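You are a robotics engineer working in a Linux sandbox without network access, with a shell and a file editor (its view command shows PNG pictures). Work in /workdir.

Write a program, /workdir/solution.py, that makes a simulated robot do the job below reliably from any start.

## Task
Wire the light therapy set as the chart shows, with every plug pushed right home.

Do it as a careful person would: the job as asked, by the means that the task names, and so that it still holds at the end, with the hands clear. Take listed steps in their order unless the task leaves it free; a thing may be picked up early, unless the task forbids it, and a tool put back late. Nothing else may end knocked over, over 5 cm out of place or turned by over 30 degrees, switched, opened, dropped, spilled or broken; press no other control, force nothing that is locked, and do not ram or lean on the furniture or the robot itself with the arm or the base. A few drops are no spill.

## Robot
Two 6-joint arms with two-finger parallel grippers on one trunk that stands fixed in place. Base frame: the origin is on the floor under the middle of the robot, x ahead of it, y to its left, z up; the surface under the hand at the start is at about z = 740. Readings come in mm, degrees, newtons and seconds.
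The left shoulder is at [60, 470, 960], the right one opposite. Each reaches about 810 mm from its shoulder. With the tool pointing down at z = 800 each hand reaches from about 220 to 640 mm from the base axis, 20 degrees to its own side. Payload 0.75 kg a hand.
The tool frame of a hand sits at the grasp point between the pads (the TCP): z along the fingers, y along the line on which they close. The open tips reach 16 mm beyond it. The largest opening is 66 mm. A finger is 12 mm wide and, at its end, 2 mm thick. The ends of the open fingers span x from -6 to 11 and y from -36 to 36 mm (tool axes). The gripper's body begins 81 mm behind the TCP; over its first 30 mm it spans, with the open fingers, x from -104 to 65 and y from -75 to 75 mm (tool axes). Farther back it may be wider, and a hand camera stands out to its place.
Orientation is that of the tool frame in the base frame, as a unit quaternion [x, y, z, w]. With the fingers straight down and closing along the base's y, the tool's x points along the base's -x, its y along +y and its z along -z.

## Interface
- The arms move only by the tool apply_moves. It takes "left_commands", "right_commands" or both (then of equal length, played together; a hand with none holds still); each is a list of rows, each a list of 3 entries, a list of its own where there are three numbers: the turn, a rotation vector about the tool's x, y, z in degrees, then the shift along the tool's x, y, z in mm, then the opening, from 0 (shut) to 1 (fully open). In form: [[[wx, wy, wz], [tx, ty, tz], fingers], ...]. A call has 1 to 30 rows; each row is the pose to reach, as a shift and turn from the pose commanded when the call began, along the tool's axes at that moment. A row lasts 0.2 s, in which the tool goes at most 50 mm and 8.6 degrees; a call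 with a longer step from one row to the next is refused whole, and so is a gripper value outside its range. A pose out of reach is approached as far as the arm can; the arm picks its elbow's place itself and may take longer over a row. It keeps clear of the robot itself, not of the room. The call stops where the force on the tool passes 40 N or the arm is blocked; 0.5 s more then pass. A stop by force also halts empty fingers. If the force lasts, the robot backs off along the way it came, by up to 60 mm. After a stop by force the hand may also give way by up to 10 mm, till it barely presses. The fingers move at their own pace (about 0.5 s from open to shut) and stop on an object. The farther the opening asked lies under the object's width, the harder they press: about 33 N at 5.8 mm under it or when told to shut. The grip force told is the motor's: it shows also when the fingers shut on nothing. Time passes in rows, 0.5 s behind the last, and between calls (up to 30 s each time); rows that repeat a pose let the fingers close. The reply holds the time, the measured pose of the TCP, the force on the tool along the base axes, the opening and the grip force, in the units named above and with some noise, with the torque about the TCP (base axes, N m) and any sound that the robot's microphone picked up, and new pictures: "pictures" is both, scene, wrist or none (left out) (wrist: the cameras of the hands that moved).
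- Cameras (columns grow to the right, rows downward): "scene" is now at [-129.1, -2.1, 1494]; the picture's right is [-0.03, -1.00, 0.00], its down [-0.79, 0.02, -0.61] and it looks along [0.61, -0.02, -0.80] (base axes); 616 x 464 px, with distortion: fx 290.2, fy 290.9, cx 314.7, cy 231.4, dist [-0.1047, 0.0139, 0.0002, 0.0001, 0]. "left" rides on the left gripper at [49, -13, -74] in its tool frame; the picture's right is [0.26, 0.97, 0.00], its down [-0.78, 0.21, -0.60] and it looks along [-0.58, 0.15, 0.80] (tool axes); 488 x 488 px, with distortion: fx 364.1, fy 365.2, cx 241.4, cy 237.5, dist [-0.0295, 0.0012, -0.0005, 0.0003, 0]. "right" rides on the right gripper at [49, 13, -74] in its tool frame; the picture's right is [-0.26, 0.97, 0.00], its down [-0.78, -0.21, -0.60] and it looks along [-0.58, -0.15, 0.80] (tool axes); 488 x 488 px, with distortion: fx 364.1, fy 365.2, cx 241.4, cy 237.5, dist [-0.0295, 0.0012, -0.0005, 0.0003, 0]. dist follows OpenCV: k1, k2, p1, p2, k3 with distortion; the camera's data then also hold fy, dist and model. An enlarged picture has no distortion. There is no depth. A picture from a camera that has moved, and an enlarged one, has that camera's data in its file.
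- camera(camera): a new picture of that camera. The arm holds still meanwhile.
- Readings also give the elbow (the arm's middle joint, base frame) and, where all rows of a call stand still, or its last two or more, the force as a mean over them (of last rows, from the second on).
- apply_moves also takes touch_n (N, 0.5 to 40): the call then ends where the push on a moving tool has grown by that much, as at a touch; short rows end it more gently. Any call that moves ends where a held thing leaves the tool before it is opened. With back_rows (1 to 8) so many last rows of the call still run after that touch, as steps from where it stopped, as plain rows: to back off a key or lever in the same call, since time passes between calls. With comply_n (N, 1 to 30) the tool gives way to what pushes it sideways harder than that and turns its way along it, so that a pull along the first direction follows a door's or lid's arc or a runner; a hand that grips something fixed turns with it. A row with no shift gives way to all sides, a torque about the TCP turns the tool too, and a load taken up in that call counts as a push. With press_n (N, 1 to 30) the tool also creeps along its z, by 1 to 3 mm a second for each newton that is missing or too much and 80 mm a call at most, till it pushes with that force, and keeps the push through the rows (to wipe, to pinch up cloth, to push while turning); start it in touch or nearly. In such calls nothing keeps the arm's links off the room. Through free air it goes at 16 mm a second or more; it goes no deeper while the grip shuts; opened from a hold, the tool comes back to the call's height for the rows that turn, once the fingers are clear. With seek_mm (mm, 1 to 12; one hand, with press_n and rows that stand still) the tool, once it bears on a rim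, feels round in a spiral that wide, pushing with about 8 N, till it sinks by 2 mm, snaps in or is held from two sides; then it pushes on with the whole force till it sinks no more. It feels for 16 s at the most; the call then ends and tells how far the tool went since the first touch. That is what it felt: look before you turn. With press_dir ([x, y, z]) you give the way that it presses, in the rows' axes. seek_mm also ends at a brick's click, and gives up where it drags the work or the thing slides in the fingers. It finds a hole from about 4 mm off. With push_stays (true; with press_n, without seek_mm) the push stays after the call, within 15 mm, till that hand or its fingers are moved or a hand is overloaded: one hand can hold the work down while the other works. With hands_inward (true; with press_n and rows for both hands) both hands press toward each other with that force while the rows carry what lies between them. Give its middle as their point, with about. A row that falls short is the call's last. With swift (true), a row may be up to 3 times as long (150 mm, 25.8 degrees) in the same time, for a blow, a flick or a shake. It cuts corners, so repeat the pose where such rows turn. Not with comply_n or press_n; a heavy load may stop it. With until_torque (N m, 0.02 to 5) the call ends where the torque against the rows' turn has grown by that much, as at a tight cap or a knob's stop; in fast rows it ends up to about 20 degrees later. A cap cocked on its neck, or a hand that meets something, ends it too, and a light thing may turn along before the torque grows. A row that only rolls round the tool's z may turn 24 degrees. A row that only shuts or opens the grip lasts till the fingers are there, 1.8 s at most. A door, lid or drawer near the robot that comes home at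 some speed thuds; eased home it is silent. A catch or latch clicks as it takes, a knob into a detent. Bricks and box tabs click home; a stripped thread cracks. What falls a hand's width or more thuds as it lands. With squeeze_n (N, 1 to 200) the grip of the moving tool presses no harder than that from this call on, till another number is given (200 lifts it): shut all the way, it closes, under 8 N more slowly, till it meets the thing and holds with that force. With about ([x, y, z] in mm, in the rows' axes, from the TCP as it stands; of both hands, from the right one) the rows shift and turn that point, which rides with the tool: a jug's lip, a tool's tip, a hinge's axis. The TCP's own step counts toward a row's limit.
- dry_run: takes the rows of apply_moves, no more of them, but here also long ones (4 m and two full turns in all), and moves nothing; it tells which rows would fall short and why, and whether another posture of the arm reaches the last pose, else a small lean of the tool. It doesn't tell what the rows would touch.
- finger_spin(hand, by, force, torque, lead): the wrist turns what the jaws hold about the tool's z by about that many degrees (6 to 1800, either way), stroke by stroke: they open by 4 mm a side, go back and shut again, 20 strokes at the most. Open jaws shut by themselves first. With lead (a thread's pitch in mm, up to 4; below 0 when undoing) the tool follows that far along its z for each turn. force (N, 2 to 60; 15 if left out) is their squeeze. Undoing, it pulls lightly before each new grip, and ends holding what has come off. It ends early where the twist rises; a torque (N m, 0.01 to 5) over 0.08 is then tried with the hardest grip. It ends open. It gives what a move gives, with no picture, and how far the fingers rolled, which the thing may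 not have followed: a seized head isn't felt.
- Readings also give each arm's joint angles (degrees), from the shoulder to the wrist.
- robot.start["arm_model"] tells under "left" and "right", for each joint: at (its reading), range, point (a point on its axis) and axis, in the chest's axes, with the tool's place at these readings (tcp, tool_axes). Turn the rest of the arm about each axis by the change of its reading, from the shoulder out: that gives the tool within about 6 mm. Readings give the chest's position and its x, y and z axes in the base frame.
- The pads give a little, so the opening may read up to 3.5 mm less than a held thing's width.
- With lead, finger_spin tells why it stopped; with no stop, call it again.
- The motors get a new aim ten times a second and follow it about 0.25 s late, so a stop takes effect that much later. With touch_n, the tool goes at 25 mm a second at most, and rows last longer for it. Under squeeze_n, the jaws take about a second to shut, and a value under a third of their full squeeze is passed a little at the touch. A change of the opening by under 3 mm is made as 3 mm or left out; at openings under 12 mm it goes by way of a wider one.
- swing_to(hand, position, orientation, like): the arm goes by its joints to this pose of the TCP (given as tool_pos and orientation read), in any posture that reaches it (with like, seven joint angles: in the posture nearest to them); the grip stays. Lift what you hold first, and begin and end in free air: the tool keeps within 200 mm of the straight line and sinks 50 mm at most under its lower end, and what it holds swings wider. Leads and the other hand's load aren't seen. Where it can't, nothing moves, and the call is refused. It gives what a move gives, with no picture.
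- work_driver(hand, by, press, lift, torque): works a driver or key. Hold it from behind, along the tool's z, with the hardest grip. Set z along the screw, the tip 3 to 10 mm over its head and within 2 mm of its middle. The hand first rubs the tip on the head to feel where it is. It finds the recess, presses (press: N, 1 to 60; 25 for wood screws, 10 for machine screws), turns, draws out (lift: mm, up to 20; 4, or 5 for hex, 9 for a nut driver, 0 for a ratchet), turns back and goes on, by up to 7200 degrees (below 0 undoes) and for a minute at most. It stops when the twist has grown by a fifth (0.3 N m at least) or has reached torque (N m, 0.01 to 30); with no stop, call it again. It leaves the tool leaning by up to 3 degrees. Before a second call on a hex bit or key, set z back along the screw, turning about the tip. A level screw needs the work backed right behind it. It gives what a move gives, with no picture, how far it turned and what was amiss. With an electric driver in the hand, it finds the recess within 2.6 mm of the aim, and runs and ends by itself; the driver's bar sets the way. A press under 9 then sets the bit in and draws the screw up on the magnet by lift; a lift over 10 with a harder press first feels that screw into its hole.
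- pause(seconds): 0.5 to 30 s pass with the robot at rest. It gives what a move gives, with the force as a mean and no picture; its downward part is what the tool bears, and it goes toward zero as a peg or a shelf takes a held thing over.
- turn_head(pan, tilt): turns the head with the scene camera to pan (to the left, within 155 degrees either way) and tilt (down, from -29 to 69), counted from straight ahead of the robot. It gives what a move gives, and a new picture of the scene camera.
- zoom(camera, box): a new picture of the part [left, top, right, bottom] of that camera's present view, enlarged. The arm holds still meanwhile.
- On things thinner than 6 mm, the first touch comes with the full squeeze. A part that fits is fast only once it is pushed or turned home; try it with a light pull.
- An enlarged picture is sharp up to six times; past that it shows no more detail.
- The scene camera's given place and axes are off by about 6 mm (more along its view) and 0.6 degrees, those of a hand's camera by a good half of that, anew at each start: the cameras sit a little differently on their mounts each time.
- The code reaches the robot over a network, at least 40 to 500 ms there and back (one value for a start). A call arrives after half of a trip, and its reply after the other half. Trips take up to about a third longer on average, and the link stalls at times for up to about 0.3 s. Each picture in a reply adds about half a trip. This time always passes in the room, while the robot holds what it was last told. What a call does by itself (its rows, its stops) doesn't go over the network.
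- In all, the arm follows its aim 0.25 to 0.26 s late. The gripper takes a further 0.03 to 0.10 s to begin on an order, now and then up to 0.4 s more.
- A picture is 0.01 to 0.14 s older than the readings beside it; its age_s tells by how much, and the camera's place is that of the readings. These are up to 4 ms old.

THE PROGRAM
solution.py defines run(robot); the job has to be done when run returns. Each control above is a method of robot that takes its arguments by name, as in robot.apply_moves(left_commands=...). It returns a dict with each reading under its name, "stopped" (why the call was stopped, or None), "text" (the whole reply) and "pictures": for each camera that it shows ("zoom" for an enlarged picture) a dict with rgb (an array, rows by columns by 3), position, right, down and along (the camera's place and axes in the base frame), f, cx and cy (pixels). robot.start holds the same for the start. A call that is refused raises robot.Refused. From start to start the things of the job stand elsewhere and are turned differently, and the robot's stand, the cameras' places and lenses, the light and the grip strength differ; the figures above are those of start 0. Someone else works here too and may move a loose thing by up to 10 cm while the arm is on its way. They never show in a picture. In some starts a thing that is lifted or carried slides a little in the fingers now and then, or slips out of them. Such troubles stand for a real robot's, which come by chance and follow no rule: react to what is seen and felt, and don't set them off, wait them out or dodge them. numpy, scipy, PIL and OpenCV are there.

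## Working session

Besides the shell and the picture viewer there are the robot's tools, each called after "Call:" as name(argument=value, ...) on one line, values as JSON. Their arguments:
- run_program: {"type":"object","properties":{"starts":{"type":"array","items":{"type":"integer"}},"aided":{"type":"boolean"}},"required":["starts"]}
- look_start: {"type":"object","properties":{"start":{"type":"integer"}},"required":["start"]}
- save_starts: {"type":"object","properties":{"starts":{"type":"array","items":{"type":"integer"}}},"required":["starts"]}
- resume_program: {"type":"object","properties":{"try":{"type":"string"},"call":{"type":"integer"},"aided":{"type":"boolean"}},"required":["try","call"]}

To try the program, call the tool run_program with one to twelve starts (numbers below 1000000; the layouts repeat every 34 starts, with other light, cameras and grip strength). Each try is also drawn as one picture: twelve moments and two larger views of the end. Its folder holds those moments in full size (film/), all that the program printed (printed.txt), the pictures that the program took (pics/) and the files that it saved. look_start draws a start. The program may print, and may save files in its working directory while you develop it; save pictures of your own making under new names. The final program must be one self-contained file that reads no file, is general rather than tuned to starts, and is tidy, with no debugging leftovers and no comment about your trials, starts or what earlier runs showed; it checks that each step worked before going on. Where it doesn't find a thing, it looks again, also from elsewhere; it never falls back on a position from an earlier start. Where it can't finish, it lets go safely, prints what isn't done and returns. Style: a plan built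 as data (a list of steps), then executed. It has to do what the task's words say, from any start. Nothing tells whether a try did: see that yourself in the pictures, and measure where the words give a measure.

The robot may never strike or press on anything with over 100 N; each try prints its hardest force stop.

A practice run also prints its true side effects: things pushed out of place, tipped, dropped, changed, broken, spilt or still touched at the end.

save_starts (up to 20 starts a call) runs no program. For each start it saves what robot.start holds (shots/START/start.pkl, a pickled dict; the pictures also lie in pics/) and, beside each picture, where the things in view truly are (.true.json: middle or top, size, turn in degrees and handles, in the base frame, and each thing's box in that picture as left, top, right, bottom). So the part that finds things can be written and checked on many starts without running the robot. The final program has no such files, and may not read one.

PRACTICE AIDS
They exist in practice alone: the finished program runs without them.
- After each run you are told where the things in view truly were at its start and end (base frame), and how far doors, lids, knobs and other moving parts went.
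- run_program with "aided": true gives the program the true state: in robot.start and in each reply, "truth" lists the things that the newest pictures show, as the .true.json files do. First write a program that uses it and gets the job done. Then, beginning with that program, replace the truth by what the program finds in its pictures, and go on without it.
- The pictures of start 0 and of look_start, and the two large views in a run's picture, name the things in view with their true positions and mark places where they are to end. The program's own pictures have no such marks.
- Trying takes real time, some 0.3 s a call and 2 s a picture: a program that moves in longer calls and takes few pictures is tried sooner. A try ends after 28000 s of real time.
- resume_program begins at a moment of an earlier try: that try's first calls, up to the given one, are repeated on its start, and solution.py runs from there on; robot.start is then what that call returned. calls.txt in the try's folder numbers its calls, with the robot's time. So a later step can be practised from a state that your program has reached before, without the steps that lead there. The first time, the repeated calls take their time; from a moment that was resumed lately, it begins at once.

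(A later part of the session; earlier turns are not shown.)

```bash
cd /workdir && cat src/j_run.py src/a_geom.py src/b_arm.py dev/trace.py
```

```text
# ---------------------------------------------------------------- the plan

# The chart joins each socket of the controller to the device that takes the lead of its colour. The ends
# are listed in the order of work, with the plug of the coiled lead (near or far) that is taken for the first.
WIRING = [("black", "power pack", "controller", "far"), ("blue", "blue panel", "controller", "near"),
          ("yellow", "controller", "timer", "near"), ("red", "red panel", "controller", "near")]

# A step's action gives whether it is done; it is called till it is, so many rounds at the most.
Step = namedtuple("Step", "aim action arguments rounds vital")


def make_plan():
    sockets = [(name, colour, first) for colour, *names, first in WIRING for name in names]
    return ([Step("find the devices", Job.survey, (), 3, True), Step("calibrate the arms", Job.calibrate, (), 4, True)]
            + [Step(f"{colour} plug home in the {name}", Job.connect, (name, colour, first), 10, False)
               for name, colour, first in sockets]
            + [Step(f"{colour} plug home in the {name}", Job.confirm, (name, colour), 8, False)
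               for name, colour, _ in sorted(sockets, key=lambda socket: socket[0])]
            + [Step("hands clear", Job.withdraw, (), 3, False)])


def carry_out(job, step):
    for _ in range(step.rounds):
        trace("STEP", step.action.__name__, step.arguments, _N[0], job.link.last.get("clock"))
        dump(job, step)  # dev
        try:
            if step.action(job, *step.arguments):
                return True
        except Setback as setback:
            trace("SETBACK", setback)
            job.let_go()
    return False


def run(robot):
    job, plan = Job(robot), make_plan()
    done = {step.aim: False for step in plan}
    plan = resume(job, plan)  # dev
    for step in plan:
        done[step.aim] = carry_out(job, step)
        if step.vital and not done[step.aim]:
            done[plan[-1].aim] = carry_out(job, plan[-1])
            break
    undone = [aim for aim, reached in done.items() if not reached]
    print("Not done: " + "; ".join(undone) if undone else "All eight plugs are home.")
import contextlib
import itertools
import math
from collections import namedtuple

import cv2
import numpy as np
from scipy.optimize import least_squares
from scipy.spatial.transform import Rotation

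# ---------------------------------------------------------------- geometry

UP = np.array([0.0, 0.0, 1.0])


def unit(v):
    v = np.asarray(v, float)
    return v / (np.linalg.norm(v, axis=-1, keepdims=True) + 1e-12)


def norm(v):
    return float(np.linalg.norm(v))


def turn(degrees):
    """Rotation matrix of a rotation vector."""
    return cv2.Rodrigues(np.radians(np.asarray(degrees, float)))[0]


def turn_of(matrix):
    return np.degrees(Rotation.from_matrix(matrix).as_rotvec())


def wrap(degrees):
    return (degrees + 180.0) % 360.0 - 180.0


def heading(v):
    return math.degrees(math.atan2(v[1], v[0]))


class Pose:
    """A rigid frame: rotation R and origin p."""

    def __init__(self, R=None, p=(0, 0, 0)):
        self.R = np.eye(3) if R is None else np.asarray(R, float)
        self.p = np.asarray(p, float)

    @staticmethod
    def level(p, yaw):
        return Pose(turn([0, 0, yaw]), p)

    @staticmethod
    def small(x):
        """The frame with shift x[:3] and rotation vector x[3:]."""
        return Pose(turn(x[3:]), x[:3])

    def __mul__(self, other):
        return Pose(self.R @ other.R, self.R @ other.p + self.p)

    def __call__(self, points):
        return np.asarray(points, float) @ self.R.T + self.p

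    def inverse(self):
        return Pose(self.R.T, -self.R.T @ self.p)

    def vector(self):
        return np.r_[self.p, turn_of(self.R)]

    def moved(self, shift):
        """Shifted along the base axes."""
        return Pose(self.R, self.p + shift)

    def ahead(self, x, y=0.0, z=0.0):
        """Shifted along its own axes."""
        return Pose(self.R, self([x, y, z]))

    def turned(self, degrees):
        """Turned about its own z."""
        return Pose(self.R @ turn([0, 0, degrees]), self.p)

    def toward(self, other, part):
        return Pose(self.R @ turn(turn_of(self.R.T @ other.R) * part), self.p + (other.p - self.p) * part)

    @property
    def yaw(self):
        return heading(self.R[:, 0])


def steps_between(start, goal, shift, degrees):
    return max(1, math.ceil(norm(goal.p - start.p) / shift), math.ceil(norm(turn_of(start.R.T @ goal.R)) / degrees))


def rolled(pose, degrees):
    return pose * Pose(turn([degrees, 0, 0]))


def upright(pose, up=UP):
    """The same pose, rolled about its x so that its z is as near `up` as can be."""
    y = unit(np.cross(up, pose.R[:, 0]))
    return Pose(np.c_[pose.R[:, 0], y, np.cross(pose.R[:, 0], y)], pose.p)


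def hand_frame(pitch, roll=0.0):
    """Tool axes in a frame whose x is the way a plug points: fingers down, swung forward by
    pitch and rolled about the plug, with the camera behind."""
    return Pose(turn([roll, 0, 0]) @ turn([0, -pitch, 0]) @ np.diag([-1.0, 1.0, -1.0]))


# ---------------------------------------------------------------- arms

SIDE = {"left": 1, "right": -1}
UPPER_ARM, FOREARM, HAND = np.array([60.0, 0.0, 300.0]), 300.0, 200.0
FULL_OPENING, FULL_SQUEEZE = 66.0, 200
JOINT_STIFFNESS = np.array([1.3, 4.6, 4.0, 0.7, 0.9, 0.4])  # N m a degree
JOINT_SAG = np.array([0, 2.9, 1.8, 6.0, 2.0, 0])  # degrees for each metre of the hand's lever
JOINT_FRICTION = np.array([0.3, 0, 0.45, 0.17, 0.17, 0.3])  # degrees by which a moving joint trails its aim
LOAD_FRICTION = np.array([0, 1.5, 0, 0, 0, 0])  # the same, for each metre of the hand's lever
FINGER = np.array([(-6, 0, 16), (6, 0, 16), (-6, 2, 16), (6, 2, 16),
                   (-23, 6, -55), (23, 6, -55), (-6, 20, -55), (22, 30, -55)], float)
PALM = np.array([(x, y, z) for x in np.linspace(-104, 65, 8) for y in np.linspace(-75, 75, 7) for z in (-81, -111)]
                + [(68, y, -62) for y in (-35, 35)])


def fingers(opening):
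    """The corners of the finger on the tool's +y side, and of the other."""
    return [(FINGER + [0, opening / 2, 0]) * [1, side, 1] for side in (1, -1)]


def shoulder(side):
    return np.array([60.0, 470.0 * side, 960.0])


def forward(side, q):
    R = turn([0, 0, -side * q[0]]) @ turn([0, q[1], 0])
    p = shoulder(side) + R @ UPPER_ARM
    R = R @ turn([0, q[2], 0])
    p = p + R[:, 2] * FOREARM
    R = R @ turn([0, 0, -side * q[3]]) @ turn([0, q[4], 0])
    return Pose(R @ turn([0, 0, -side * q[5]]), p + R[:, 2] * HAND)


def inverse(side, pose):
    """Joint angles for a tool pose, with the elbow up and the wrist bent down."""
    w = pose.p - pose.R[:, 2] * HAND - shoulder(side)
    upper, crank = norm(UPPER_ARM), math.atan2(UPPER_ARM[0], UPPER_ARM[2])
    bend = math.acos(np.clip((w @ w - upper ** 2 - FOREARM ** 2) / (2 * upper * FOREARM), -1, 1))
    lean = math.atan2(math.hypot(w[0], w[1]), w[2])
    lean -= math.atan2(FOREARM * math.sin(bend), upper + FOREARM * math.cos(bend))
    arm = np.array([-side * heading(w), math.degrees(lean - crank), math.degrees(bend + crank)])
    M = (turn([0, 0, heading(w)]) @ turn([0, arm[1] + arm[2], 0])).T @ pose.R
    wrist = np.array([-side * heading(M[:, 2]), math.degrees(math.acos(np.clip(M[2, 2], -1, 1))),
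                      -side * heading([-M[2, 0], M[2, 1]])])
    return np.r_[arm, wrist]


class Setback(Exception):
    """A step went wrong; it may be tried again."""


class Link:
    """The robot, with its latest readings and what it has heard."""

    def __init__(self, robot):
        self.robot, self.last, self.snaps = robot, robot.start, 0

    def call(self, name, **arguments):
        try:
            reply = getattr(self.robot, name)(**arguments)
        except self.robot.Refused as refusal:
            raise Setback(f"{name} was refused: {refusal}") from refusal
        record(name, arguments, reply)
        if "left_tool_pos" in reply:
            self.last = reply
        self.snaps += sum("snap" in line for line in reply["text"].splitlines() if line.startswith("heard"))
        return reply


class Arm:
    """One arm: its calibrated kinematics, and moves that allow for its soft joints and their friction."""

    def __init__(self, link, name):
        self.link, self.name, self.side = link, name, SIDE[name]
        self.offsets, self.mount = np.zeros(6), np.zeros(6)
        self.bias, self.friction = np.zeros(6), JOINT_FRICTION.copy()
        self.aim, self.aim_known, self.opening = self.joints(), False, FULL_OPENING
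        self.wide = View(link.last["pictures"][name])
        self.lens = self.reading().inverse() * self.wide.camera

    def value(self, key):
        return self.link.last[f"{self.name}_{key}"]

    def reading(self):
        return Pose(Rotation.from_quat(self.value("orientation")).as_matrix(), self.value("tool_pos"))

    def joints(self):
        return inverse(self.side, self.reading())

    def pose(self):
        """Where the tool truly is."""
        return forward(self.side, self.joints() + self.offsets)

    def solve(self, pose):
        """The joint readings at which the tool truly has this pose."""
        return inverse(self.side, pose) - self.offsets

    def strain(self, pose):
        """How awkward a pose is: 0 for an easy one, infinite where the arm can't work in it."""
        q = self.solve(pose)
        room = np.array([67 - q[1], q[2] - 22, 150 - abs(q[3]), q[4] - 11, 122 - q[4], 170 - abs(q[5])])
        return math.inf if room.min() < 0 else float(np.sum((np.maximum(18 - room, 0) / 9) ** 2))

    def look(self, points=None, least=150):
        """A picture from the hand's camera, enlarged round some points if they are given."""
        if points is None:
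            picture = self.link.call("camera", camera=self.name)["pictures"][self.name]
        else:
            self.wide.camera = self.pose() * Pose.small(self.mount) * self.lens
            picture = self.link.call("zoom", camera=self.name, box=self.wide.box_round(points, least))["pictures"]["zoom"]
        return self.view(picture)

    def view(self, picture):
        view = View(picture)
        view.joints = inverse(self.side, view.camera * self.lens.inverse())
        view.tool = forward(self.side, view.joints + self.offsets)
        view.camera = view.tool * Pose.small(self.mount) * self.lens
        return view

    def hide_fingers(self, view, both=True):
        """Mark what the fingers cover; the one on the camera's side always counts."""
        near, far = fingers(self.value("width") + (1.5 if self.opening == 0 else 0))[::-self.side]
        for finger in (near, far) if both else (near,):
            view.hide(view.tool(finger))
        return view

    def send(self, aims, **options):
        """Play joint aims as rows, with rows put in between where a step is too long."""
        poses, rows = [forward(self.side, self.aim)], []
        for q in aims:
            start, goal = poses[-1], forward(self.side, q)
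            count = steps_between(start, goal, 45, 8)
            poses += [start.toward(goal, k / count) for k in range(1, count + 1)]
        for first in range(0, len(poses) - 1, 30):
            steps = [(poses[first].inverse() * pose).vector() for pose in poses[first + 1:first + 31]]
            rows = [[step[3:].tolist(), step[:3].tolist(), self.opening / FULL_OPENING] for step in steps]
            stopped = self.link.call("apply_moves", **{f"{self.name}_commands": rows}, **options)["stopped"]
            if stopped:
                self.aim, self.aim_known = self.joints(), False
                raise Setback(f"the {self.name} arm was stopped: {stopped}")
        self.aim = aims[-1]

    def levers(self, q, point):
        """How far (m) a point that rides with the tool moves for a radian of each joint."""
        local = forward(self.side, q + self.offsets).inverse()(point)
        shifts = [forward(self.side, q + self.offsets + d)(local) - point for d in np.eye(6) * 0.01]
        return np.array(shifts) / 1000 / math.radians(0.01)

    def follow(self, poses, push=None, learn=True):
        """Go through the poses, each joint's aim leading it by its sag and friction. Push is a force
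        and the point at which it is to act. In free air, what is left of the miss corrects the leads."""
        q, aims, way = self.joints(), [], np.zeros(6)
        for pose in poses:
            goal, lever = self.solve(pose), self.levers(self.solve(pose), pose([0, 0, -100]))[:, 2]
            way = np.clip(way + (goal - q) / 0.08, -1, 1)
            aims.append(goal + JOINT_SAG * lever + self.bias + way * (self.friction + LOAD_FRICTION * abs(lever)))
            if push is not None:
                aims[-1] += self.levers(goal, push[1]) @ push[0] / JOINT_STIFFNESS
            q = goal
        self.send(aims + aims[-1:])
        trace("      leads", _N[0], self.name, int(learn and push is None), *q, *way, *lever, *(self.aim - self.joints()), *self.bias, *self.friction)
        if learn and push is None:
            miss = np.clip(q - self.joints(), -0.6, 0.6)
            self.bias += 0.25 * miss
            self.friction += 0.15 * miss * way

    def swing(self, pose):
        """Go by the joints to a pose, after which the aim is known exactly."""
        aim = self.solve(pose)
        reading = forward(self.side, aim)
        self.link.call("swing_to", hand=self.name, position=reading.p.tolist(), like=list(self.value("joint angles")),
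                       orientation=Rotation.from_matrix(reading.R).as_quat().tolist())
        self.aim, self.aim_known = aim, True

    def line(self, goal, step):
        """Poses along the straight line to a goal; the hand turns as evenly moving joints turn it."""
        start, q, end = self.pose(), self.joints(), self.solve(goal)
        count = max(steps_between(start, goal, step, 6), math.ceil(abs(end - q).max() / 8))
        return [Pose(forward(self.side, q + (end - q) * part + self.offsets).R, start.p + (goal.p - start.p) * part)
                for part in np.arange(1, count + 1) / count]

    def go(self, goal, step=30.0, **options):
        self.follow(self.line(goal, step), **options)

    def grip(self, opening, squeeze=FULL_SQUEEZE):
        self.opening = opening
        self.send([self.aim] * (3 if squeeze == FULL_SQUEEZE else 10), squeeze_n=squeeze)


import pickle, time
np.set_printoptions(suppress=True, linewidth=220, precision=2)
_LOG = open("trace.txt", "w"); _N = [0]
def trace(*a):
    print(*[np.round(x, 2) if isinstance(x, (float, np.floating)) else x for x in a], file=_LOG, flush=True)
def record(name, arguments, reply):
    _N[0] += 1
    r = dict(reply); r["pictures"] = {k: {a: b for a, b in p.items() if a != "rgb"} for k, p in reply.get("pictures", {}).items()}
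    for k, p in reply.get("pictures", {}).items():
        cv2.imwrite(f"v{_N[0]:04d}_{k}.jpg", p["rgb"][..., ::-1], [cv2.IMWRITE_JPEG_QUALITY, 97])
    with open("calls.pkl", "ab") as f: pickle.dump((_N[0], name, arguments, r), f)
    skip = ("clock", "left_", "right_", "chest", "head", "left joints", "right joints", "taken")
    extra = [l for l in reply["text"].split("\n") if not l.startswith(skip) and "times; it has" not in l and l]
    if extra or reply["stopped"]: trace(f"  #{_N[0]} {name}", reply["stopped"], extra)
def save(v, ms):
    im = np.ascontiguousarray(v.image[..., ::-1].astype(np.uint8))
    for m in ms:
        for p, a, o in zip(m.pixels, m.agree, m.open):
            if o: cv2.circle(im, tuple(np.round(p * 16).astype(int)), 14, (0, 255, 0) if a > .5 else (255, 0, 255), -1, cv2.LINE_AA, 4)
    cv2.imwrite(f"s{_N[0]:04d}.jpg", im); trace(f"  [s{_N[0]:04d}]")
def tr(link, name, p, colour):
    return [(t['name'][:10], [int(c) for c in t['centre']]) for t in link.last.get('truth', []) if 'centre' in t and ((t['name'] == colour + ' plug' and norm(t['centre'] - p) < 60) or all(w in t['name'] for w in name.split()))]
def dump(job, step):
    st = dict(arms=[{k: getattr(a, k) for k in ("offsets", "mount", "bias", "friction", "aim", "aim_known", "opening")} for a in job.arms],
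              devices={n: (d.pose and (d.pose.R, d.pose.p), d.entered, d.home) for n, d in job.bench.devices.items()}, handled=job.handled, head=(job.head_mount.R, job.head_mount.p), snaps=job.link.snaps,
              step=(step.action.__name__, step.arguments))
    with open("states.pkl", "ab") as f: pickle.dump((_N[0], st), f)
def resume(job, plan): return plan
```

```bash
cd /workdir && cat src/c_view.py src/d_fit.py src/e_things.py
```

```text
# ---------------------------------------------------------------- pictures and edge models

class View:
    """A picture with its camera."""

    def __init__(self, picture):
        self.image = picture["rgb"].astype(np.float32)
        u, _, vt = np.linalg.svd(np.array([picture["right"], picture["down"], picture["along"]], float).T)
        self.camera = Pose(u @ vt, picture["position"])
        self.f = np.array([picture["f"], picture.get("fy", picture["f"])])
        self.centre = np.array([picture["cx"], picture["cy"]])
        self.dist = np.array(picture.get("dist", np.zeros(5)), float)
        self.size = np.array(self.image.shape[1::-1])
        self.hidden = np.zeros(self.image.shape[:2], np.uint8)

    def project(self, points):
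        local = (np.asarray(points, float) - self.camera.p) @ self.camera.R
        x = local[..., :2] / np.maximum(local[..., 2:], 1e-3)
        r2 = np.minimum((x * x).sum(-1, keepdims=True), 3.0)
        k1, k2, p1, p2 = self.dist[:4]
        x = x * (1 + k1 * r2 + k2 * r2 * r2 + 2 * (x @ [p2, p1])[..., None]) + r2 * [p2, p1]
        return x * self.f + self.centre

    def ray(self, pixels):
        pixels = np.asarray(pixels, float)
        x = ((pixels - self.centre) / self.f).reshape(-1, 1, 2)
        x = cv2.undistortPoints(x, np.eye(3), self.dist).reshape(-1, 2)
        return unit(np.c_[x, np.ones(len(x))] @ self.camera.R.T).reshape(pixels.shape[:-1] + (3,))

    def on_level(self, pixels, z):
        ray = self.ray(pixels)
        return self.camera.p + ray * ((z - self.camera.p[2]) / np.minimum(ray[..., 2:], -1e-3))

    def scale(self):
        """Pixels to the millimetre on the table, in the middle of the picture."""
        return self.f[0] / norm(self.on_level(self.size / 2, TABLE) - self.camera.p)

    def shows(self, pixels, margin=2):
        return ((pixels > margin) & (pixels < self.size - 1 - margin)).all(-1)

    def hide(self, points, margin=2):
        """Mark what a convex body covers, so far as its points lie before the camera."""
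        points = points[self.camera.inverse()(points)[:, 2] > 12]
        if len(points):
            hull = cv2.convexHull(np.clip(self.project(points), -3e4, 3e4).astype(np.int32))
            cv2.fillConvexPoly(self.hidden, hull, 1)
            cv2.polylines(self.hidden, [hull], True, 1, 2 * margin + 1)

    def open_at(self, pixels):
        u, v = np.moveaxis(np.clip(np.round(pixels), 0, self.size - 1).astype(int), -1, 0)
        return self.shows(pixels) & (self.hidden[v, u] == 0)

    def box_round(self, points, least):
        """A box of the picture's own shape, at least so many pixels wide, that holds these points."""
        pixels = self.project(points)
        low, high = pixels.min(0), pixels.max(0)
        half = self.size / 2 * min(1.0, max(least / self.size[0], *((high - low) / self.size)))
        middle = np.clip((low + high) / 2, half, self.size - half)
        return np.round(np.r_[middle - half, middle + half]).astype(int).tolist()

    def sample(self, pixels, image=None):
        pixels = pixels.astype(np.float32)
        return cv2.remap(self.image if image is None else image, pixels[..., 0], pixels[..., 1],
                         cv2.INTER_LINEAR, borderMode=cv2.BORDER_REPLICATE)

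    def level_grid(self, middle, extent, z, cell):
        """Points of a level, round a middle and so far as the picture covers them, with their pixels."""
        corners = self.on_level(self.size * [(0, 0), (0, 1), (1, 0), (1, 1)], z)[:, :2]
        low = np.maximum(np.subtract(middle[:2], extent), corners.min(0))
        high = np.maximum(np.minimum(np.add(middle[:2], extent), corners.max(0)), low + cell)
        x, y = np.meshgrid(*(np.arange(a, b, cell) for a, b in zip(low, high)), indexing="ij")
        points = np.dstack([x, y, np.full(x.shape, z)])
        return points, self.project(points)


# A model is a list of (points, colour): a convex shape, and the way the colour
# changes from inside its outline to outside (all zeros: it may change any way).

def ring(x, radius, sides=32):
    angle = np.arange(sides) * 2 * np.pi / sides
    return np.c_[np.full(sides, float(x)), radius * np.cos(angle), radius * np.sin(angle)]


def lathe(profile, sides):
    return np.vstack([ring(x, radius, sides) for x, radius in profile])


def plate(half_width, low, high):
    """An upright rectangle from the point low = (x, z) to high."""
    return np.array([[x, y, z] for x, z in (low, high) for y in (-half_width, half_width)], float)


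def casing(depth, width, height, feet=3.0, radius=4.5):
    """A box with rounded edges, from the foot of its front face's middle."""
    ways = unit([w for w in np.ndindex(3, 3, 3) if any(w)])
    core = np.array([depth, width, height - feet]) / 2 - radius
    corners = [(core + ways * radius) * (np.array(s) * 2 - 1) for s in np.ndindex(2, 2, 2)]
    return np.vstack(corners) + [depth / 2, 0, (height + feet) / 2]


def outline(view, model, pose, spacing=3.0, solid=False):
    """Points along the model's outlines: in its own frame, in the picture, and the outward
    direction and colour change at each. The shapes of a solid hide each other's outlines."""
    parts, hulls = [], []
    for points, colour in model:
        pixels = np.clip(view.project(pose(points)), -1e4, 1e4)
        order = cv2.convexHull(pixels.astype(np.float32), returnPoints=False)[:, 0]
        order = np.append(order, order[0])
        length = np.r_[0, np.cumsum(np.linalg.norm(np.diff(pixels[order], axis=0), axis=1) + 1e-6)]
        count = int(np.clip(length[-1] / spacing, 8, 300))
        at = (np.arange(count) + 0.5) * length[-1] / count
        here = np.array([np.interp(at, length, points[order, k]) for k in range(3)]).T
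        along = unit(np.diff(points[order], axis=0))[np.searchsorted(length, at) - 1]
        seen = view.project(pose(here))
        tangent = unit(view.project(pose(here + 0.1 * along)) - seen)
        parts.append(np.c_[here, seen, tangent[:, 1], -tangent[:, 0], np.tile(unit(colour), (count, 1)),
                           np.full(count, len(parts))])
        hulls.append(pixels[order].astype(np.float32))
    rows = np.vstack(parts)
    if solid:
        rows = rows[[all(k == row[10] or cv2.pointPolygonTest(hull, tuple(row[3:5]), True) < -2
                         for k, hull in enumerate(hulls)) for row in rows]]
    return rows[:, :3], rows[:, 3:5], rows[:, 5:7], rows[:, 7:10], rows[:, 10].astype(int)


def nearest_edges(view, pixels, outward, colours, reach):
    """How far out the picture's edge lies from each outline point, and how clear it is (0 to 1)."""
    steps = np.arange(-reach - 2, reach + 2.1, 0.5)
    strip = view.sample(pixels[:, None] + steps[None, :, None] * outward[:, None])
    strip = cv2.GaussianBlur(strip, (0, 1), 1.5)
    change = strip[:, 2:] - strip[:, :-2]
    change = np.where(colours.any(1)[:, None], (change * colours[:, None]).sum(2), np.linalg.norm(change, axis=2))
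    steps, rows = steps[1:-1], np.arange(len(pixels))
    best = (change * np.exp(-0.5 * (steps / reach) ** 2))[:, 1:-1].argmax(1) + 1
    before, peak, after = (change[rows, best + k] for k in (-1, 0, 1))
    offset = steps[best] + 0.5 * np.clip(0.5 * (before - after) / np.minimum(before - 2 * peak + after, -1e-6), -1, 1)
    return offset, np.clip((peak - 3) / 8, 0, 1) * view.open_at(pixels)


class Match:
    """A model fitted to a picture's edges. Sigma is how far each of the pose's six values may stray."""

    def __init__(self, view, model, pose, sigma, reaches=(10, 6, 4, 3, 2, 2), solid=False, prior=None):
        prior, stiffness = prior or pose, np.diag(1 / np.square(sigma))
        for reach in reaches:
            points, pixels, outward, colours, self.shape = outline(view, model, pose, solid=solid)
            offset, clear = nearest_edges(view, pixels, outward, colours, reach)
            slopes = np.array([((view.project((pose * Pose.small(d))(points)) - pixels) * outward).sum(1) / 0.01
                               for d in np.eye(6) * 0.01]).T
            strayed, step = (prior.inverse() * pose).vector(), np.zeros(6)
            for width in np.geomspace(reach * 1.5, max(0.8, reach / 4), 6):
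                weight = 0.2 * clear / (1 + ((offset - slopes @ step) / width) ** 2) ** 2
                self.firmness = slopes.T @ (slopes * weight[:, None])
                step = np.linalg.solve(self.firmness + stiffness, slopes.T @ (weight * offset) - stiffness @ strayed)
            pose = pose * Pose.small(step)
        self.pose, self.pixels, self.miss = pose, pixels, offset - slopes @ step
        self.agree, self.open = clear * np.exp(-0.5 * (self.miss / 0.8) ** 2), view.open_at(pixels)

    def share(self, shape=None):
        """The part of the outline, or of one shape's, that the picture bears out. What is
        hidden doesn't count, so long as a third is in view."""
        chosen = np.ones(len(self.shape), bool) if shape is None else self.shape == shape
        return float(self.agree[chosen].sum()) / max(self.open[chosen].sum(), chosen.sum() / 3, 1)

    def support(self):
        """The part of the whole outline, hidden or not, that the picture bears out."""
        return float(self.agree.mean())


def slide(view, model, pose, reach, solid=False):
    """The pose swung round the camera, by up to `reach` pixels, to where the outline fits best."""
    _, pixels, outward, colours, _ = outline(view, model, pose, solid=solid)
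    image = cv2.GaussianBlur(view.image, (0, 0), 2.0)
    slopes = np.dstack([cv2.Sobel(image, -1, 1, 0), cv2.Sobel(image, -1, 0, 1)]) / 8
    slopes *= (view.hidden[..., None] == 0) / (np.linalg.norm(slopes, axis=2, keepdims=True) + 5)
    slopes = np.pad(slopes, ((2 * reach,) * 2, (2 * reach,) * 2, (0, 0)))
    score = np.zeros((2 * reach + 1,) * 2, np.float32)
    near = view.shows(pixels, 1 - reach)
    if not near.any():
        return pose
    for (u, v), way, colour in zip(np.round(pixels[near]).astype(int), outward[near], colours[near]):
        window = slopes[v + reach:v + 3 * reach + 1, u + reach:u + 3 * reach + 1]
        score += np.maximum(window @ np.outer(way, colour).ravel().astype(np.float32), 0) ** 2
    row, column = np.unravel_index(score.argmax(), score.shape)
    middle = pixels[near].mean(0)
    swing = turn(np.degrees(np.cross(view.ray(middle), view.ray(middle + [column - reach, row - reach]))))
    return Pose(swing @ pose.R, swing @ (pose.p - view.camera.p) + view.camera.p)


# ---------------------------------------------------------------- the things on the table

TABLE, BOARD_TOP = 740.0, 749.0
SOCKET_HEIGHT, DISC_RADIUS, PLUG_RADIUS, CORD_RADIUS = 30.0, 10.6, 7.5, 2.0
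PIN_LENGTH = {"black": 10.0, "blue": 30.0, "yellow": 14.0, "red": 30.0}
HOLE_RADIUS = {"black": 3.15, "blue": 3.6, "yellow": 2.15, "red": 3.6}
ON_TABLE = (15, 15, 0.01, 0.01, 0.01, 10)  # how far a device may lie from a first guess
LIGHTER, DARKER, EITHER = (1, 1, 1), (-1, -1, -1), (0, 0, 0)
TO_WHITE = {"black": LIGHTER, "blue": (1, 0.6, 0), "yellow": (0, 0, 1), "red": (0, 1, 1), "purple": (1, 1.3, 0.4)}
TO_PLAIN = {"black": LIGHTER, "blue": (1, 0, -1), "yellow": (0, -1, 1), "red": (-1, 1, 0)}


def tint(image, colour):
    """How surely (0 to 1) each pixel has this colour."""
    r, g, b = np.moveaxis(image, -1, 0)
    ramps = {
        "red": lambda: [((r - np.maximum(g, b)) / (r + 20), 0.28, 0.45)],
        "blue": lambda: [((b - r) / (b + 20), 0.2, 0.4)],
        "yellow": lambda: [((np.minimum(r, g) - b) / (r + 20), 0.27, 0.4)],
        "purple": lambda: [((np.minimum(r + 10, b - 15) - g) / (b + 20), 0.05, 0.12)],
        "wooden": lambda: [(r / (b + 1), 1.12, 1.18)],
        "dark": lambda: [((r + g + b) / 3 + 3 * np.maximum(g - b - 4, 0), 135, 100)],
        "black": lambda: [(image.max(-1) + 1.5 * abs(r - b), 175, 130), ((2 * g + 50) / (r + b + 50), 1.11, 1.06)],
    }[colour]()
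    return np.prod([np.clip((x - no) / (yes - no), 0, 1) for x, no, yes in ramps], axis=0, dtype=np.float32)


def plug_model(colour):
    """Body and sleeve of a plug; its frame is at the body's front, with x along the pin."""
    return [(lathe([(0, 6.5), (-1, PLUG_RADIUS), (-27, PLUG_RADIUS), (-28, 6.7)], 16), TO_PLAIN[colour]),
            (lathe([(-28, 4.5), (-38, 3.0)], 24), TO_PLAIN[colour])]


def socket_model(colour):
    """The printed disc, the hole, and the bright rim round it."""
    return [(ring(0, DISC_RADIUS), TO_WHITE[colour]), (ring(0, HOLE_RADIUS[colour]), LIGHTER),
            (ring(0, HOLE_RADIUS[colour] + 0.8), np.negative(TO_WHITE[colour]))]


class Device:
    """A box with sockets; its frame is at the foot of its front face's middle, with x into it.
    The beacon is a colour and a point by which it is first picked out. It keeps the colours of
    the plugs whose pins have entered it and of those that are home, and how far pushes have slid it."""

    def __init__(self, name, size, sockets, marks, beacon, shade=DARKER, board=None):
        self.name, self.size, self.sockets, self.beacon = name, size, sockets, beacon
        self.blocks = [(0, size[0], 0, size[1] / 2, size[2])] + ([board] if board else [])
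        self.shapes = [(casing(*size), shade)] + marks
        self.pose, self.best_fit, self.entered, self.home, self.slid = None, 0.0, set(), set(), 0.0

    @property
    def model(self):
        """Its shapes, with what shows of its sockets and the bodies of the plugs that are home."""
        parts = {colour: socket_model(colour)[:1 if colour in self.entered else 3] for colour in self.sockets}
        parts.update({colour: plug_model(colour)[:1] for colour in self.home})
        return self.shapes + [(points + self.place(colour), change) for colour in parts for points, change in parts[colour]]

    def place(self, colour):
        return np.array([0, self.sockets[colour], SOCKET_HEIGHT])

    def socket(self, colour):
        return self.pose.ahead(*self.place(colour))

    def solids(self):
        """Blocks (front, back, middle, half width, top) that hold the device and the plugs that are home in it."""
        return self.blocks + [(-38, 0, self.sockets[colour], PLUG_RADIUS, SOCKET_HEIGHT + PLUG_RADIUS) for colour in self.home]

    def clearance(self, points):
        x, y, z = self.pose.inverse()(points).T
        return np.min([np.max([front - x, x - back, abs(y - middle) - half, z - top], axis=0)
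                       for front, back, middle, half, top in self.solids()], axis=0)

    def hide_in(self, view):
        """Mark what the device and its plugs cover."""
        for front, back, _, half, top in self.blocks:
            view.hide(self.pose(np.mgrid[front:back:8j, -half:half:12j, 0:top:8j].reshape(3, -1).T))
        for colour in self.home:
            view.hide(self.socket(colour)(lathe([(0, PLUG_RADIUS + 1), (-28, PLUG_RADIUS + 1), (-38, 4)], 12)))


def light_panel(colour):
    diodes = plate(49.4, (38.2, 64.5), (54.4, 140.5))
    return Device(f"{colour} panel", (85, 110, 60), {colour: 0}, [(diodes, TO_WHITE[colour])],
                  (colour, diodes.mean(0)), board=(38, 70, 0, 55, 146))


def therapy_set():
    band, display = plate(104.3, (0, 60.2), (0, 79.3)), plate(29.7, (0, 57.8), (0, 77.7))
    devices = [Device("controller", (120, 220, 85), {"black": 78, "blue": 26, "yellow": -26, "red": -78},
                      [(band, TO_WHITE["purple"])], ("purple", band.mean(0))),
               light_panel("blue"), light_panel("red"),
               Device("timer", (85, 90, 85), {"yellow": 0}, [(display, LIGHTER)], ("yellow", [0, 0, SOCKET_HEIGHT])),
               Device("power pack", (100, 90, 62), {"black": 0}, [], ("dark", [45, 0, 40]), shade=LIGHTER)]
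    return {device.name: device for device in devices}


def on_table(points):
    x, y = points[..., 0], points[..., 1]
    return (x > 225) & (x < 760) & (abs(y) < 640)


def find_device(views, device, others):
    """The best fit of a device round the patches of its beacon's colour, or None."""
    colour, point = device.beacon
    found = []
    for view in views:
        mask = cv2.morphologyEx((tint(view.image, colour) > 0.5).astype(np.uint8), cv2.MORPH_CLOSE, np.ones((3, 3)))
        size = max(round(view.scale() * (21 if colour == "dark" else 6.5)), 2)
        mask = cv2.morphologyEx(mask, cv2.MORPH_OPEN, np.ones((size, size)))
        _, _, stats, middles = cv2.connectedComponentsWithStats(mask)
        places = [view.on_level(middles[k + 1], TABLE + point[2]) for k in np.argsort(-stats[1:, cv2.CC_STAT_AREA])]
        places = [p for p in places if on_table(p) and all(other.clearance([p])[0] > 10 for other in others)]
        for place in places[:5]:
            for yaw in range(-48, 49, 16):
                pose = slide(view, device.model, Pose.level(place, yaw).ahead(*np.negative(point)), 16)
                found.append((Match(view, device.model, settle_on_table(view.camera, pose), ON_TABLE, (8, 5, 3)), view))
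    matches = [Match(view, device.model, match.pose, ON_TABLE, (3, 2, 2)) for match, view in
               sorted(found, key=lambda pair: -pair[0].support())[:4]]
    return max(matches, key=Match.support, default=None)


def track_device(views, device):
    """The best fit of a device near where it last stood."""
    guess = Pose.level([*device.pose.p[:2], TABLE], device.pose.yaw)
    return max((Match(view, device.model, settle_on_table(view.camera, slide(view, device.model, guess, 16)), ON_TABLE, (6, 4, 2, 2))
                for view in views), key=Match.support)


def settle_on_table(camera, pose):
    """The level pose on the table that looks the same from this camera."""
    return Pose.level(camera.p + (pose.p - camera.p) * (TABLE - camera.p[2]) / (pose.p[2] - camera.p[2]), pose.yaw)


# Zones (from x, to x, from |y|, to |y|, weight) in which a lead's colour counts for or against a find.
PLUG_PATTERN = [(-13, 13, 0, 6, 0.75), (-28, -16, 0, 2.2, 0.25), (-13, 13, 10.5, 15, -0.7), (18, 25, 0, 7, -0.3),
                (-28, -20, 6, 11, -0.2)]
CORD_PATTERN = [(-9, 9, 0, 1.6, 1.0), (-9, 9, 4.5, 14, -2.0)]


def spot(view, colour, pattern, middle, extent, z, cell):
    """The level poses at which a pattern fits the patches of one colour, with their scores, best first."""
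    points, pixels = view.level_grid(middle, extent, z, cell)
    chart = tint(view.sample(pixels, cv2.GaussianBlur(view.image, (0, 0), 0.7)), colour) * view.open_at(pixels)
    steps = np.arange(-round(30 / cell), round(30 / cell) + 1) * cell
    window, yaws, scores = np.dstack(np.meshgrid(steps, steps, indexing="ij")), np.arange(0, 360, 10), []
    for yaw in yaws:
        x, y = np.moveaxis(window @ turn([0, 0, yaw])[:2, :2], -1, 0)
        zones = [((x > back) & (x < front) & (abs(y) >= near) & (abs(y) < far), weight)
                 for back, front, near, far, weight in pattern]
        scores.append(cv2.filter2D(chart, -1, sum(zone * weight / zone.sum() for zone, weight in zones).astype(np.float32)))
    best, way, found = np.max(scores, axis=0) * on_table(points), np.argmax(scores, axis=0), []
    while best.max() > 0.5 and len(found) < 40:
        i, j = np.unravel_index(best.argmax(), best.shape)
        found.append((float(best[i, j]), Pose.level(points[i, j], yaws[way[i, j]])))
        cv2.circle(best, (int(j), int(i)), int(14 / cell), 0, -1)
    return found


def share_of(colour, view, points):
    """How much of a patch of points has this colour."""
    return float(tint(view.sample(view.project(points)[None]), colour).mean())


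def grounded(view, pose, radius):
    """A round thing seen at this pose, set on the board or on the table, with the doubt as to which it lies on."""
    beside = [(x, side * (radius + y), -radius) for x in (-8, 0, 8) for y in (6, 11) for side in (1, -1)]
    on_board = share_of("wooden", view, pose(beside))
    level = (BOARD_TOP if on_board > 0.5 else TABLE) + radius
    return Pose(pose.R, view.on_level(view.project(pose.p), level)), min(on_board, 1 - on_board)


def spot_plugs(view, colour, middle, extent, cell):
    found = spot(view, colour, PLUG_PATTERN, middle, extent, BOARD_TOP + PLUG_RADIUS, cell)
    return [(score, grounded(view, pose, PLUG_RADIUS)[0].ahead(14)) for score, pose in found[:6]]


def spot_cords(view, colour, middle, extent, cell):
    return [grounded(view, pose, CORD_RADIUS) for _, pose in spot(view, colour, CORD_PATTERN, middle, extent, BOARD_TOP, cell)]


def match_plug(view, colour, pose, sigma, reach):
    """Fit a plug near a pose, trying its facets in several positions."""
    model = plug_model(colour)
    start = slide(view, model, pose, reach, solid=True)
    rough = Match(view, model, start, sigma, (14, 10, 6, 4), solid=True, prior=pose)
    return max((Match(view, model, rolled(rough.pose, roll), sigma, (4, 3, 2, 2), solid=True, prior=rolled(pose, roll))
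                for roll in (-7.5, 0, 7.5)), key=lambda match: match.share(0))
```

```bash
cd /workdir && cat src/f_bench.py src/g_plan.py src/h_cal.py; cat dev/exp5.py; cat dev/summ.py; cat dev/truth.py; ls runs | tail -30
```

```text
class Bench:
    """The devices on the table, and the latest pictures of it."""

    def __init__(self):
        self.devices, self.views = therapy_set(), []

    def room(self, points):
        """How near these points come to a device or to a plug that is home."""
        return min((device.clearance(points).min() for device in self.devices.values() if device.pose), default=math.inf)

    def masked(self, view):
        for device in self.devices.values():
            device.hide_in(view)
        return view

    def locate(self, views):
        """Bring the devices' places up to date; gives the names of those that aren't seen."""
        placed = []
        for device in self.devices.values():
            matches = [track_device(views, device)] if device.pose else []
            if not matches or matches[0].share() < 0.8 * device.best_fit:
                matches += filter(None, [find_device(views, device, placed)])
            match = max(matches, key=Match.support, default=None)
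            trace("survey", device.name, len(matches), match and (match.pose.p, round(match.pose.yaw, 1), round(match.share(), 2)))
            if match and match.share() > 0.38:
                device.pose, device.best_fit = match.pose, max(match.share(), 0.9 * device.best_fit)
                placed.append(device)
        return [name for name, device in self.devices.items() if device not in placed]

    def loose_plugs(self, colour):
        """The plugs of one colour that the pictures show lying about, with their scores, surest first."""
        found = []
        for view in self.views:
            for score, pose in spot_plugs(view, colour, (470, 0), (250, 620), 1.5):
                if self.room([pose.ahead(-14, 0, -5).p]) > -5:
                    match = Match(view, plug_model(colour), pose, (3, 3, 0.1, 0.1, 0.1, 8), (3, 2, 2), solid=True)
                    found.append((score + 0.3 * match.share(0), match.pose))
        plugs = []
        for score, pose in sorted(found, key=lambda pair: -pair[0]):
            if score > 0.75 and all(norm(pose([-14, 0, 0]) - other([-14, 0, 0])) > 13 for _, other in plugs):
                trace("  candidate", colour, score, pose.p, pose.yaw)
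                plugs.append((score, pose))
        return [(score, pose) for score, pose in plugs[:2] if score > plugs[0][0] - 0.2]

    def free_spots(self, colour):
        """Places and headings at which a plug can be laid on flat, bare ground, with their clutter."""
        grid = np.dstack([*np.meshgrid(np.arange(230, 560, 2.0), np.arange(-400, 400, 2.0), indexing="ij"),
                          np.full((165, 400), BOARD_TOP)])
        image = np.zeros(grid.shape, np.float32)
        for view in reversed(self.views):
            pixels = view.project(grid)
            image[view.open_at(pixels)] = view.sample(pixels)[view.open_at(pixels)]
        clutter = np.max([tint(image, "dark" if shade == "black" else shade) * (0.5 if shade == colour else 1)
                          for shade in PIN_LENGTH], axis=0)
        wood = tint(image, "wooden")
        patch = np.array([(x, y, 0) for x in range(-44, int(PIN_LENGTH[colour]) + 8, 2) for y in range(-20, 21, 2)])
        for x, y, yaw in itertools.product(range(300, 500, 15), range(-240, 241, 20), range(-90, 91, 30)):
            points = Pose.level([x, y, BOARD_TOP], yaw)(patch)
            i, j = np.clip(np.round((points[:, :2] - grid[0, 0, :2]) / 2).astype(int), 0, [164, 399]).T
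            on_board = wood[i, j].mean()
            cost = 60 * clutter[i, j].mean() + 15 * min(on_board, 1 - on_board)
            if cost < 6 and self.room(points[::7]) > 15:
                yield cost, Pose.level([x, y, (BOARD_TOP if on_board > 0.5 else TABLE) + PLUG_RADIUS], yaw)


# ---------------------------------------------------------------- choosing grips

GRIP_BACK = 17.0  # from the front of a plug's body to where the fingers hold it
PICK_OPENING = 21.0
PITCHES, ROLLS = range(5, 41, 5), range(-32, 33, 8)
TWIST = 16.0  # how far a plug is rolled to either side while it is pushed
CORD_REACH = 390.0

Way = namedtuple("Way", "effort arm pitch roll")


def tips_under(pitch, depth):
    """The tool at a pitch, with the lowest edge of its fingertips so deep under the origin."""
    tilt = math.radians(pitch)
    return hand_frame(pitch).ahead(0, 0, -16 - (6 * abs(math.sin(tilt)) - depth) / math.cos(tilt))


def plug_grip(pitch):
    """The tool in the frame of a lying plug, with the fingertips just clear of what it lies on."""
    return tips_under(pitch, PLUG_RADIUS - 0.7).moved([-GRIP_BACK, 0, 0])


def cord_grip(pitch):
    """The tool in the frame of a lying cord, with the fingertips brushing what it lies on."""
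    return tips_under(pitch, CORD_RADIUS + 0.8)


def facing(point, yaw, pitch, roll, distance):
    """The tool pose that has a point in the middle of its camera's picture."""
    return (Pose.level(point, yaw) * hand_frame(pitch, roll)).ahead(*(np.array([0.62, 0, -0.78]) * distance - [49, 0, -74]))


class Planner:
    """Weighs poses of the hands for the arms' reach and for the room round them."""

    def __init__(self, arms, bench):
        self.arms, self.bench = arms, bench

    def clearance(self, tool, opening):
        """The hand's distance from the nearest device, or its body's from the board."""
        points = tool(np.vstack([PALM, *fingers(opening), *[(f[:4] + f[4:]) / 2 for f in fingers(opening)]]))
        return min(self.bench.room(points), points[:len(PALM), 2].min() - BOARD_TOP)

    def effort(self, arm, tools, opening=PICK_OPENING):
        """How awkward the worst of these poses is; infinite if one of them can't be taken."""
        strain = max(arm.strain(tool) for tool in tools)
        if strain == math.inf:
            return strain
        room = min(self.clearance(tool, opening) for tool in tools)
        return math.inf if room < 3 else strain + (max(10 - room, 0) / 4) ** 2

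    def pick_effort(self, arm, tool):
        return self.effort(arm, [tool, tool.ahead(0, 0, -60), tool.moved([0, 0, 50])])

    def insert_effort(self, arm, socket, colour, grip, roll):
        home = rolled(socket, roll)
        tools = [home.ahead(-PIN_LENGTH[colour] - 45) * grip, (home * grip).ahead(0, 0, -45)]
        tools += [rolled(home.ahead(3), twist) * grip for twist in (-0.7 * TWIST, 0.7 * TWIST)]
        return self.effort(arm, tools) + (roll / 25) ** 2

    def vantage(self, arms, point, yaw, pitches, distance):
        """The arm and pose from which a hand's camera most easily faces a point."""
        stances = [(arm, facing(point, yaw - swing * arm.side, pitch, 0, distance))
                   for pitch in pitches for swing in (0, 15, -15, 30, 45) for arm in arms]
        efforts = [max(self.effort(arm, [tool], FULL_OPENING), 1) for arm, tool in stances]
        if min(efforts) == math.inf:
            raise Setback("no hand's camera can be brought to face the place")
        return stances[int(np.argmin(efforts))]

    def ways_in(self, socket, colour):
        """The ways of holding a plug with which it can be put into a socket, easiest first."""
        ways = []
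        for arm, pitch in itertools.product(self.arms, PITCHES):
            effort, roll = min((self.insert_effort(arm, socket, colour, plug_grip(pitch), roll), roll) for roll in ROLLS)
            if effort < math.inf:
                ways.append(Way(effort + ((pitch - 22) / 15) ** 2, arm, pitch, roll))
        return sorted(ways, key=lambda way: way.effort)

    def best_way(self, plug, ways):
        """The easiest of these ways once taking up the plug is counted in."""
        return min((way._replace(effort=way.effort + self.pick_effort(way.arm, plug * plug_grip(way.pitch))) for way in ways),
                   key=lambda way: way.effort)

    def ferry(self, colour, plugs, ways):
        """The arm, plug, pitch and spot for laying a plug where one of the ways can take it, or None."""
        takes = [(self.pick_effort(arm, plug * plug_grip(pitch)) + ((pitch - 20) / 30) ** 2, arm, plug, pitch)
                 for arm in self.arms for plug in plugs for pitch in range(-30, 51, 10)]
        takes = sorted((take for take in takes if take[0] < math.inf), key=lambda take: take[0])[:8]
        if not takes:
            return None
        anchors = [device.socket(colour).p for device in self.bench.devices.values() if colour in device.entered]
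        least, best = math.inf, None
        for cost, place in sorted(self.bench.free_spots(colour), key=lambda pair: pair[0]):
            if cost + ways[0].effort > least or any(norm(place.p - anchor) > CORD_REACH for anchor in anchors):
                continue
            cost += max(self.best_way(place.turned(yaw), ways[:3]).effort for yaw in (-20, 20))
            for effort, arm, plug, pitch in takes:
                total = cost + effort + norm(place.p - plug.p) / 100 + abs(wrap(place.yaw - plug.yaw)) / 60
                if total < least and (total := total + self.pick_effort(arm, place * plug_grip(pitch))) < least:
                    least, best = total, (arm, plug, pitch, place)
        return best

    def haul(self, colour, plug, socket):
        """The arm, cord pose, pitch and shift for drawing a lead into the open: by the cord behind
        a plug that can't be taken or, failing that, by the cord nearest to the table's edge."""
        holds = []
        for view in self.bench.views:
            for cord, doubt in spot_cords(view, colour, (400, 0), (155, 500), 1.5):
                holds.append((10 * doubt + 12 + abs(cord.p[0] - 265) / 10, cord, np.array([max(490 - cord.p[0], 60), 0, 0])))
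                if plug:
                    x, y, _ = plug.inverse()(cord.p)
                    askew = abs(math.sin(math.radians(cord.yaw - plug.yaw)))
                    end = plug([-60, 0, 0]) + [0, np.clip(socket.p[1] - plug.p[1], -40, 40), 0]
                    shift = np.array([np.clip(end[0], 310, 420), end[1], plug.p[2]]) - plug.p
                    holds.append((10 * doubt + abs(x + 70) / 25 + abs(y) / 10 + 3 * askew, cord, shift))
        options = []
        for cost, cord, shift in sorted(holds, key=lambda hold: hold[0])[:12]:
            for arm, yaw, pitch, part in itertools.product(self.arms, (0, 180), (0, 20, -20), (1, 0.75, 0.5)):
                tool = cord.turned(yaw) * cord_grip(pitch)
                effort = self.pick_effort(arm, tool) + self.effort(arm, [tool.moved(shift * part + 30 * UP)])
                options.append((cost + effort + abs(pitch) / 20 + 8 * (1 - part), arm, cord.turned(yaw), pitch, shift * part))
        cost, *best = min(options, key=lambda option: option[0], default=(math.inf,))
        if cost == math.inf:
            raise Setback(f"neither a {colour} plug nor its cord can be got hold of")
        return best


# ---------------------------------------------------------------- calibration

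# Yaw, pitch, roll and distance of the left hand's camera; the right one's are their mirror images.
CONTROLLER_STANCES = [(0, 10, 0, 300), (-50, 20, 0, 270), (-25, 38, 0, 230), (0, 28, -22, 210), (0, 28, 22, 210),
                      (-15, 15, 0, 190), (15, 25, 15, 220)]
OUTER_STANCES = [(0, 0, 0, 250), (-30, 12, 0, 190), (20, 5, 20, 190)]


class Calibration:
    """Finds the offsets of the arms' joints and of the three cameras, from views of devices that stand still."""

    def __init__(self, arms, head, devices):
        self.arms, self.head, self.devices = arms, head, devices
        self.sights, self.hands = {arm: [] for arm in arms}, {arm: [] for arm in arms}
        self.rough = self.places = [device.pose for device in devices]
        self.likely = np.array(([3] * 9 + [0.4] * 3) * 2 + [6, 6, 9, 1, 1, 1] + [2.5, 2.5, 1.5] * len(devices))
        self.adopt(np.zeros(len(self.likely)))

    def add(self, arm, index):
        """Take a picture of one of the devices and, if it is made out, fit the offsets anew."""
        view, model = arm.look(), self.devices[index].model
        hand = Match(view, [(finger, LIGHTER) for finger in fingers(FULL_OPENING)], view.tool,
                     (3, 3, 3, 0.4, 0.4, 0.4), (16, 10, 5, 3, 2))
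        arm.hide_fingers(view)
        start = slide(view, model, self.places[index], 70 if len(self.sights[arm]) < 2 else 40)
        match = Match(view, model, start, (15, 15, 15, 5, 5, 5), (14, 10, 6, 4, 3, 2, 2))
        trace("cal", self.devices[index].name, round(match.share(), 2), (self.places[index].inverse() * match.pose).vector(), round(hand.share(), 2))
        if match.share() > 0.45:
            spread = np.linalg.inv(match.firmness + 1e-3 * np.eye(6)) + np.diag(np.square([0.5] * 3 + [0.2] * 3))
            weight = np.linalg.cholesky(np.linalg.inv(spread)).T
            self.sights[arm].append((index, view.joints, view.camera.inverse() * match.pose, weight))
            self.hands[arm].append((arm.lens * view.camera.inverse() * hand.pose).p)
            self.adopt(least_squares(self.misses, self.values, loss="soft_l1", f_scale=2, ftol=1e-4).x)
            trace("   ", self.values, round(float(np.sum(self.misses(self.values) ** 2)), 1))

    def adopt(self, values):
        self.values, self.head_mount = values, Pose.small(values[24:30])
        for arm, part in zip(self.arms, values[:24].reshape(2, 12)):
            arm.offsets, arm.mount = part[:6], part[6:]
        self.places = [self.corrected(place) * Pose.level([x, y, 0], yaw)
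                       for place, (x, y, yaw) in zip(self.rough, values[30:].reshape(-1, 3))]

    def corrected(self, place):
        """Where a thing stands that the head's camera, taken as it is read, showed at this place."""
        head = self.head * self.head_mount
        return settle_on_table(head, head * self.head.inverse() * place)

    def misses(self, values):
        self.adopt(values)
        misses = [values / self.likely]
        for arm in filter(self.sights.get, self.arms):
            mount = Pose.small(arm.mount)
            misses.append(mount(np.median(self.hands[arm], axis=0)) / 0.8)
            for index, q, sight, weight in self.sights[arm]:
                seen = forward(arm.side, q + arm.offsets) * mount * arm.lens * sight
                misses.append(weight @ (self.places[index].inverse() * seen).vector())
        return np.concatenate(misses)
def edge_on(job, name, colour):
    device = job.bench.devices[name]
    job.inspect(job.arms, device, colour)
    s = device.socket(colour)
    for pitch, dist in [(p, d) for p in (-37, -30, -22, -15) for d in (170, 200, 230)]:
        try:
            arm, tool = job.planner.vantage(job.arms, s.p, s.yaw, (pitch,), dist); break
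        except Setback: pass
    else: return
    # keep the camera just before the face
    cam = tool * Pose.small(arm.mount) * arm.lens
    for x in range(6, 90, 6):
        t = tool.moved(-s.R[:, 0] * (s.inverse()(cam.p)[0] + x))
        if job.planner.effort(arm, [t], 66) < math.inf: tool = t; break
    job.look_from(arm, tool)
    view = arm.look(s([[6, 0, 0], [-10, 0, 0]]), 82)
    trace("EDGE", name, colour, _N[0], s.inverse()(view.camera.p), view.scale())
def again(job, name, colour):
    edge_on(job, name, colour)
    device = job.bench.devices[name]
    device.home.discard(colour)
    way = job.planner.ways_in(device.socket(colour), colour)[0]
    gap = job.stand_out([way.arm], device, colour)
    plug = rolled(device.socket(colour), way.roll).ahead(-gap)
    way.arm.opening = 26
    job.travel(way.arm, (plug * plug_grip(way.pitch)).ahead(0, 0, -45))
    work = Plugging(job.planner, way, device, colour, job.grasp(way.arm, colour, plug, way.pitch))
    for push in (4, 5, 6, 7, 7, 7): work.twist(push)
    job.release(way.arm); device.home.add(colour)
    edge_on(job, name, colour)
    return True
def S(f, *a): return Step("x", f, a, 3, False)
"""python3 dev/summ.py runprefix : one line per try"""
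import sys,glob,re
for d in sorted(glob.glob(f'/workdir/runs/{sys.argv[1]}*')):
    out=[]; t=''; ev=[]
    for l in open(d+'/trace.txt'):
        if l.startswith('STEP'): t=l.split()[-1]; n=l.split()[-2]; kind=l.split()[1]
        elif l.startswith('RESULT'):
            m=re.match(r'RESULT (.*) (\w+) (True|False) (\S+)',l); out.append(f"{m[2][:3]}>{m[1][0]}{'' if m[3]=='True' else '!NOSNAP'}")
        elif l.startswith('ferry'): out.append('f')
        elif l.startswith('haul'): out.append('HAUL')
        elif l.startswith('SETBACK'):
            w=l[8:].strip()
            for a,b in (('is made out','unseen'),('not where it was','lost'),('has moved','moved'),('out of this','reach'),("can't be taken",'cord?'),('did not shut','width'),('under the fingers','blocked')):
                if a in w: w=b+('-socket' if 'socket' in w else '')
            if out and out[-1].startswith('[') and w[:50] in out[-1]: out[-1]+='+'
            else: out.append(f'[{n}:{w[:50]}]')
        elif l.startswith('  #') and 'heard: snap' not in l: out.append('{'+l.strip()[:110]+'}')
    try: p=open(d+'/printed.txt').read().strip().split('\n')[-1][:90]
    except: p='?'
    print(d.split('/')[-1],t,n,' '.join(out),'|',p)
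"""python3 dev/truth.py prefix: true plug gaps and device shifts of aided runs"""
import sys,glob; sys.path.insert(0,'/workdir/dev')
from dv import *
TN={'controller':'light controller','blue panel':'blue light panel','red panel':'red light panel','timer':'session timer','power pack':'power pack'}
for d in sorted(glob.glob(f'/workdir/runs/{sys.argv[1]}*')):
    run=d.split('/')[-1]; C=calls(run); first={}; last={}; plugs=[]
    for n in C:
        for t in C[n][2].get('truth',[]):
            if 'plug' in t['name']: plugs.append((n,t))
            elif 'yaw' in t: first.setdefault(t['name'],t); last[t['name']]=t
    gaps=[]
    for name,dev in therapy_set().items():
        t=last[TN[name]]; dev.pose=Pose.level([*t['centre'][:2],740],t['yaw']+90).ahead(-dev.size[0]/2)
        for c in dev.sockets:
            s=dev.socket(c); mid=(PIN_LENGTH[c]-38)/2
            near=[p for n,p in plugs if p['name']==c+' plug' and norm(np.array(p['centre'])-s.p)<45]
            gaps.append(round(mid-s.inverse()(near[-1]['centre'])[0],1))
    moved={k.split()[-1 if 'light' in k[:5] or 'sess' in k else 0]:(round(norm(np.subtract(last[k]['centre'],first[k]['centre']))),round(wrap(last[k]['yaw']-first[k]['yaw']))) for k in first}
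    print(run,[float(g) for g in gaps],{k:v for k,v in moved.items() if v!=(0,0)})
016_start12
016_start26
017_start26
018_start13
018_start16
018_start18
018_start20
018_start23
018_start25
018_start28
018_start3
018_start33
018_start5
018_start8
018_start9
019_start0
019_start10
019_start11
019_start14
019_start15
019_start17
019_start19
019_start2
019_start21
019_start4
019_start6
019_start7
020_start19
021_start19
022_start19
```

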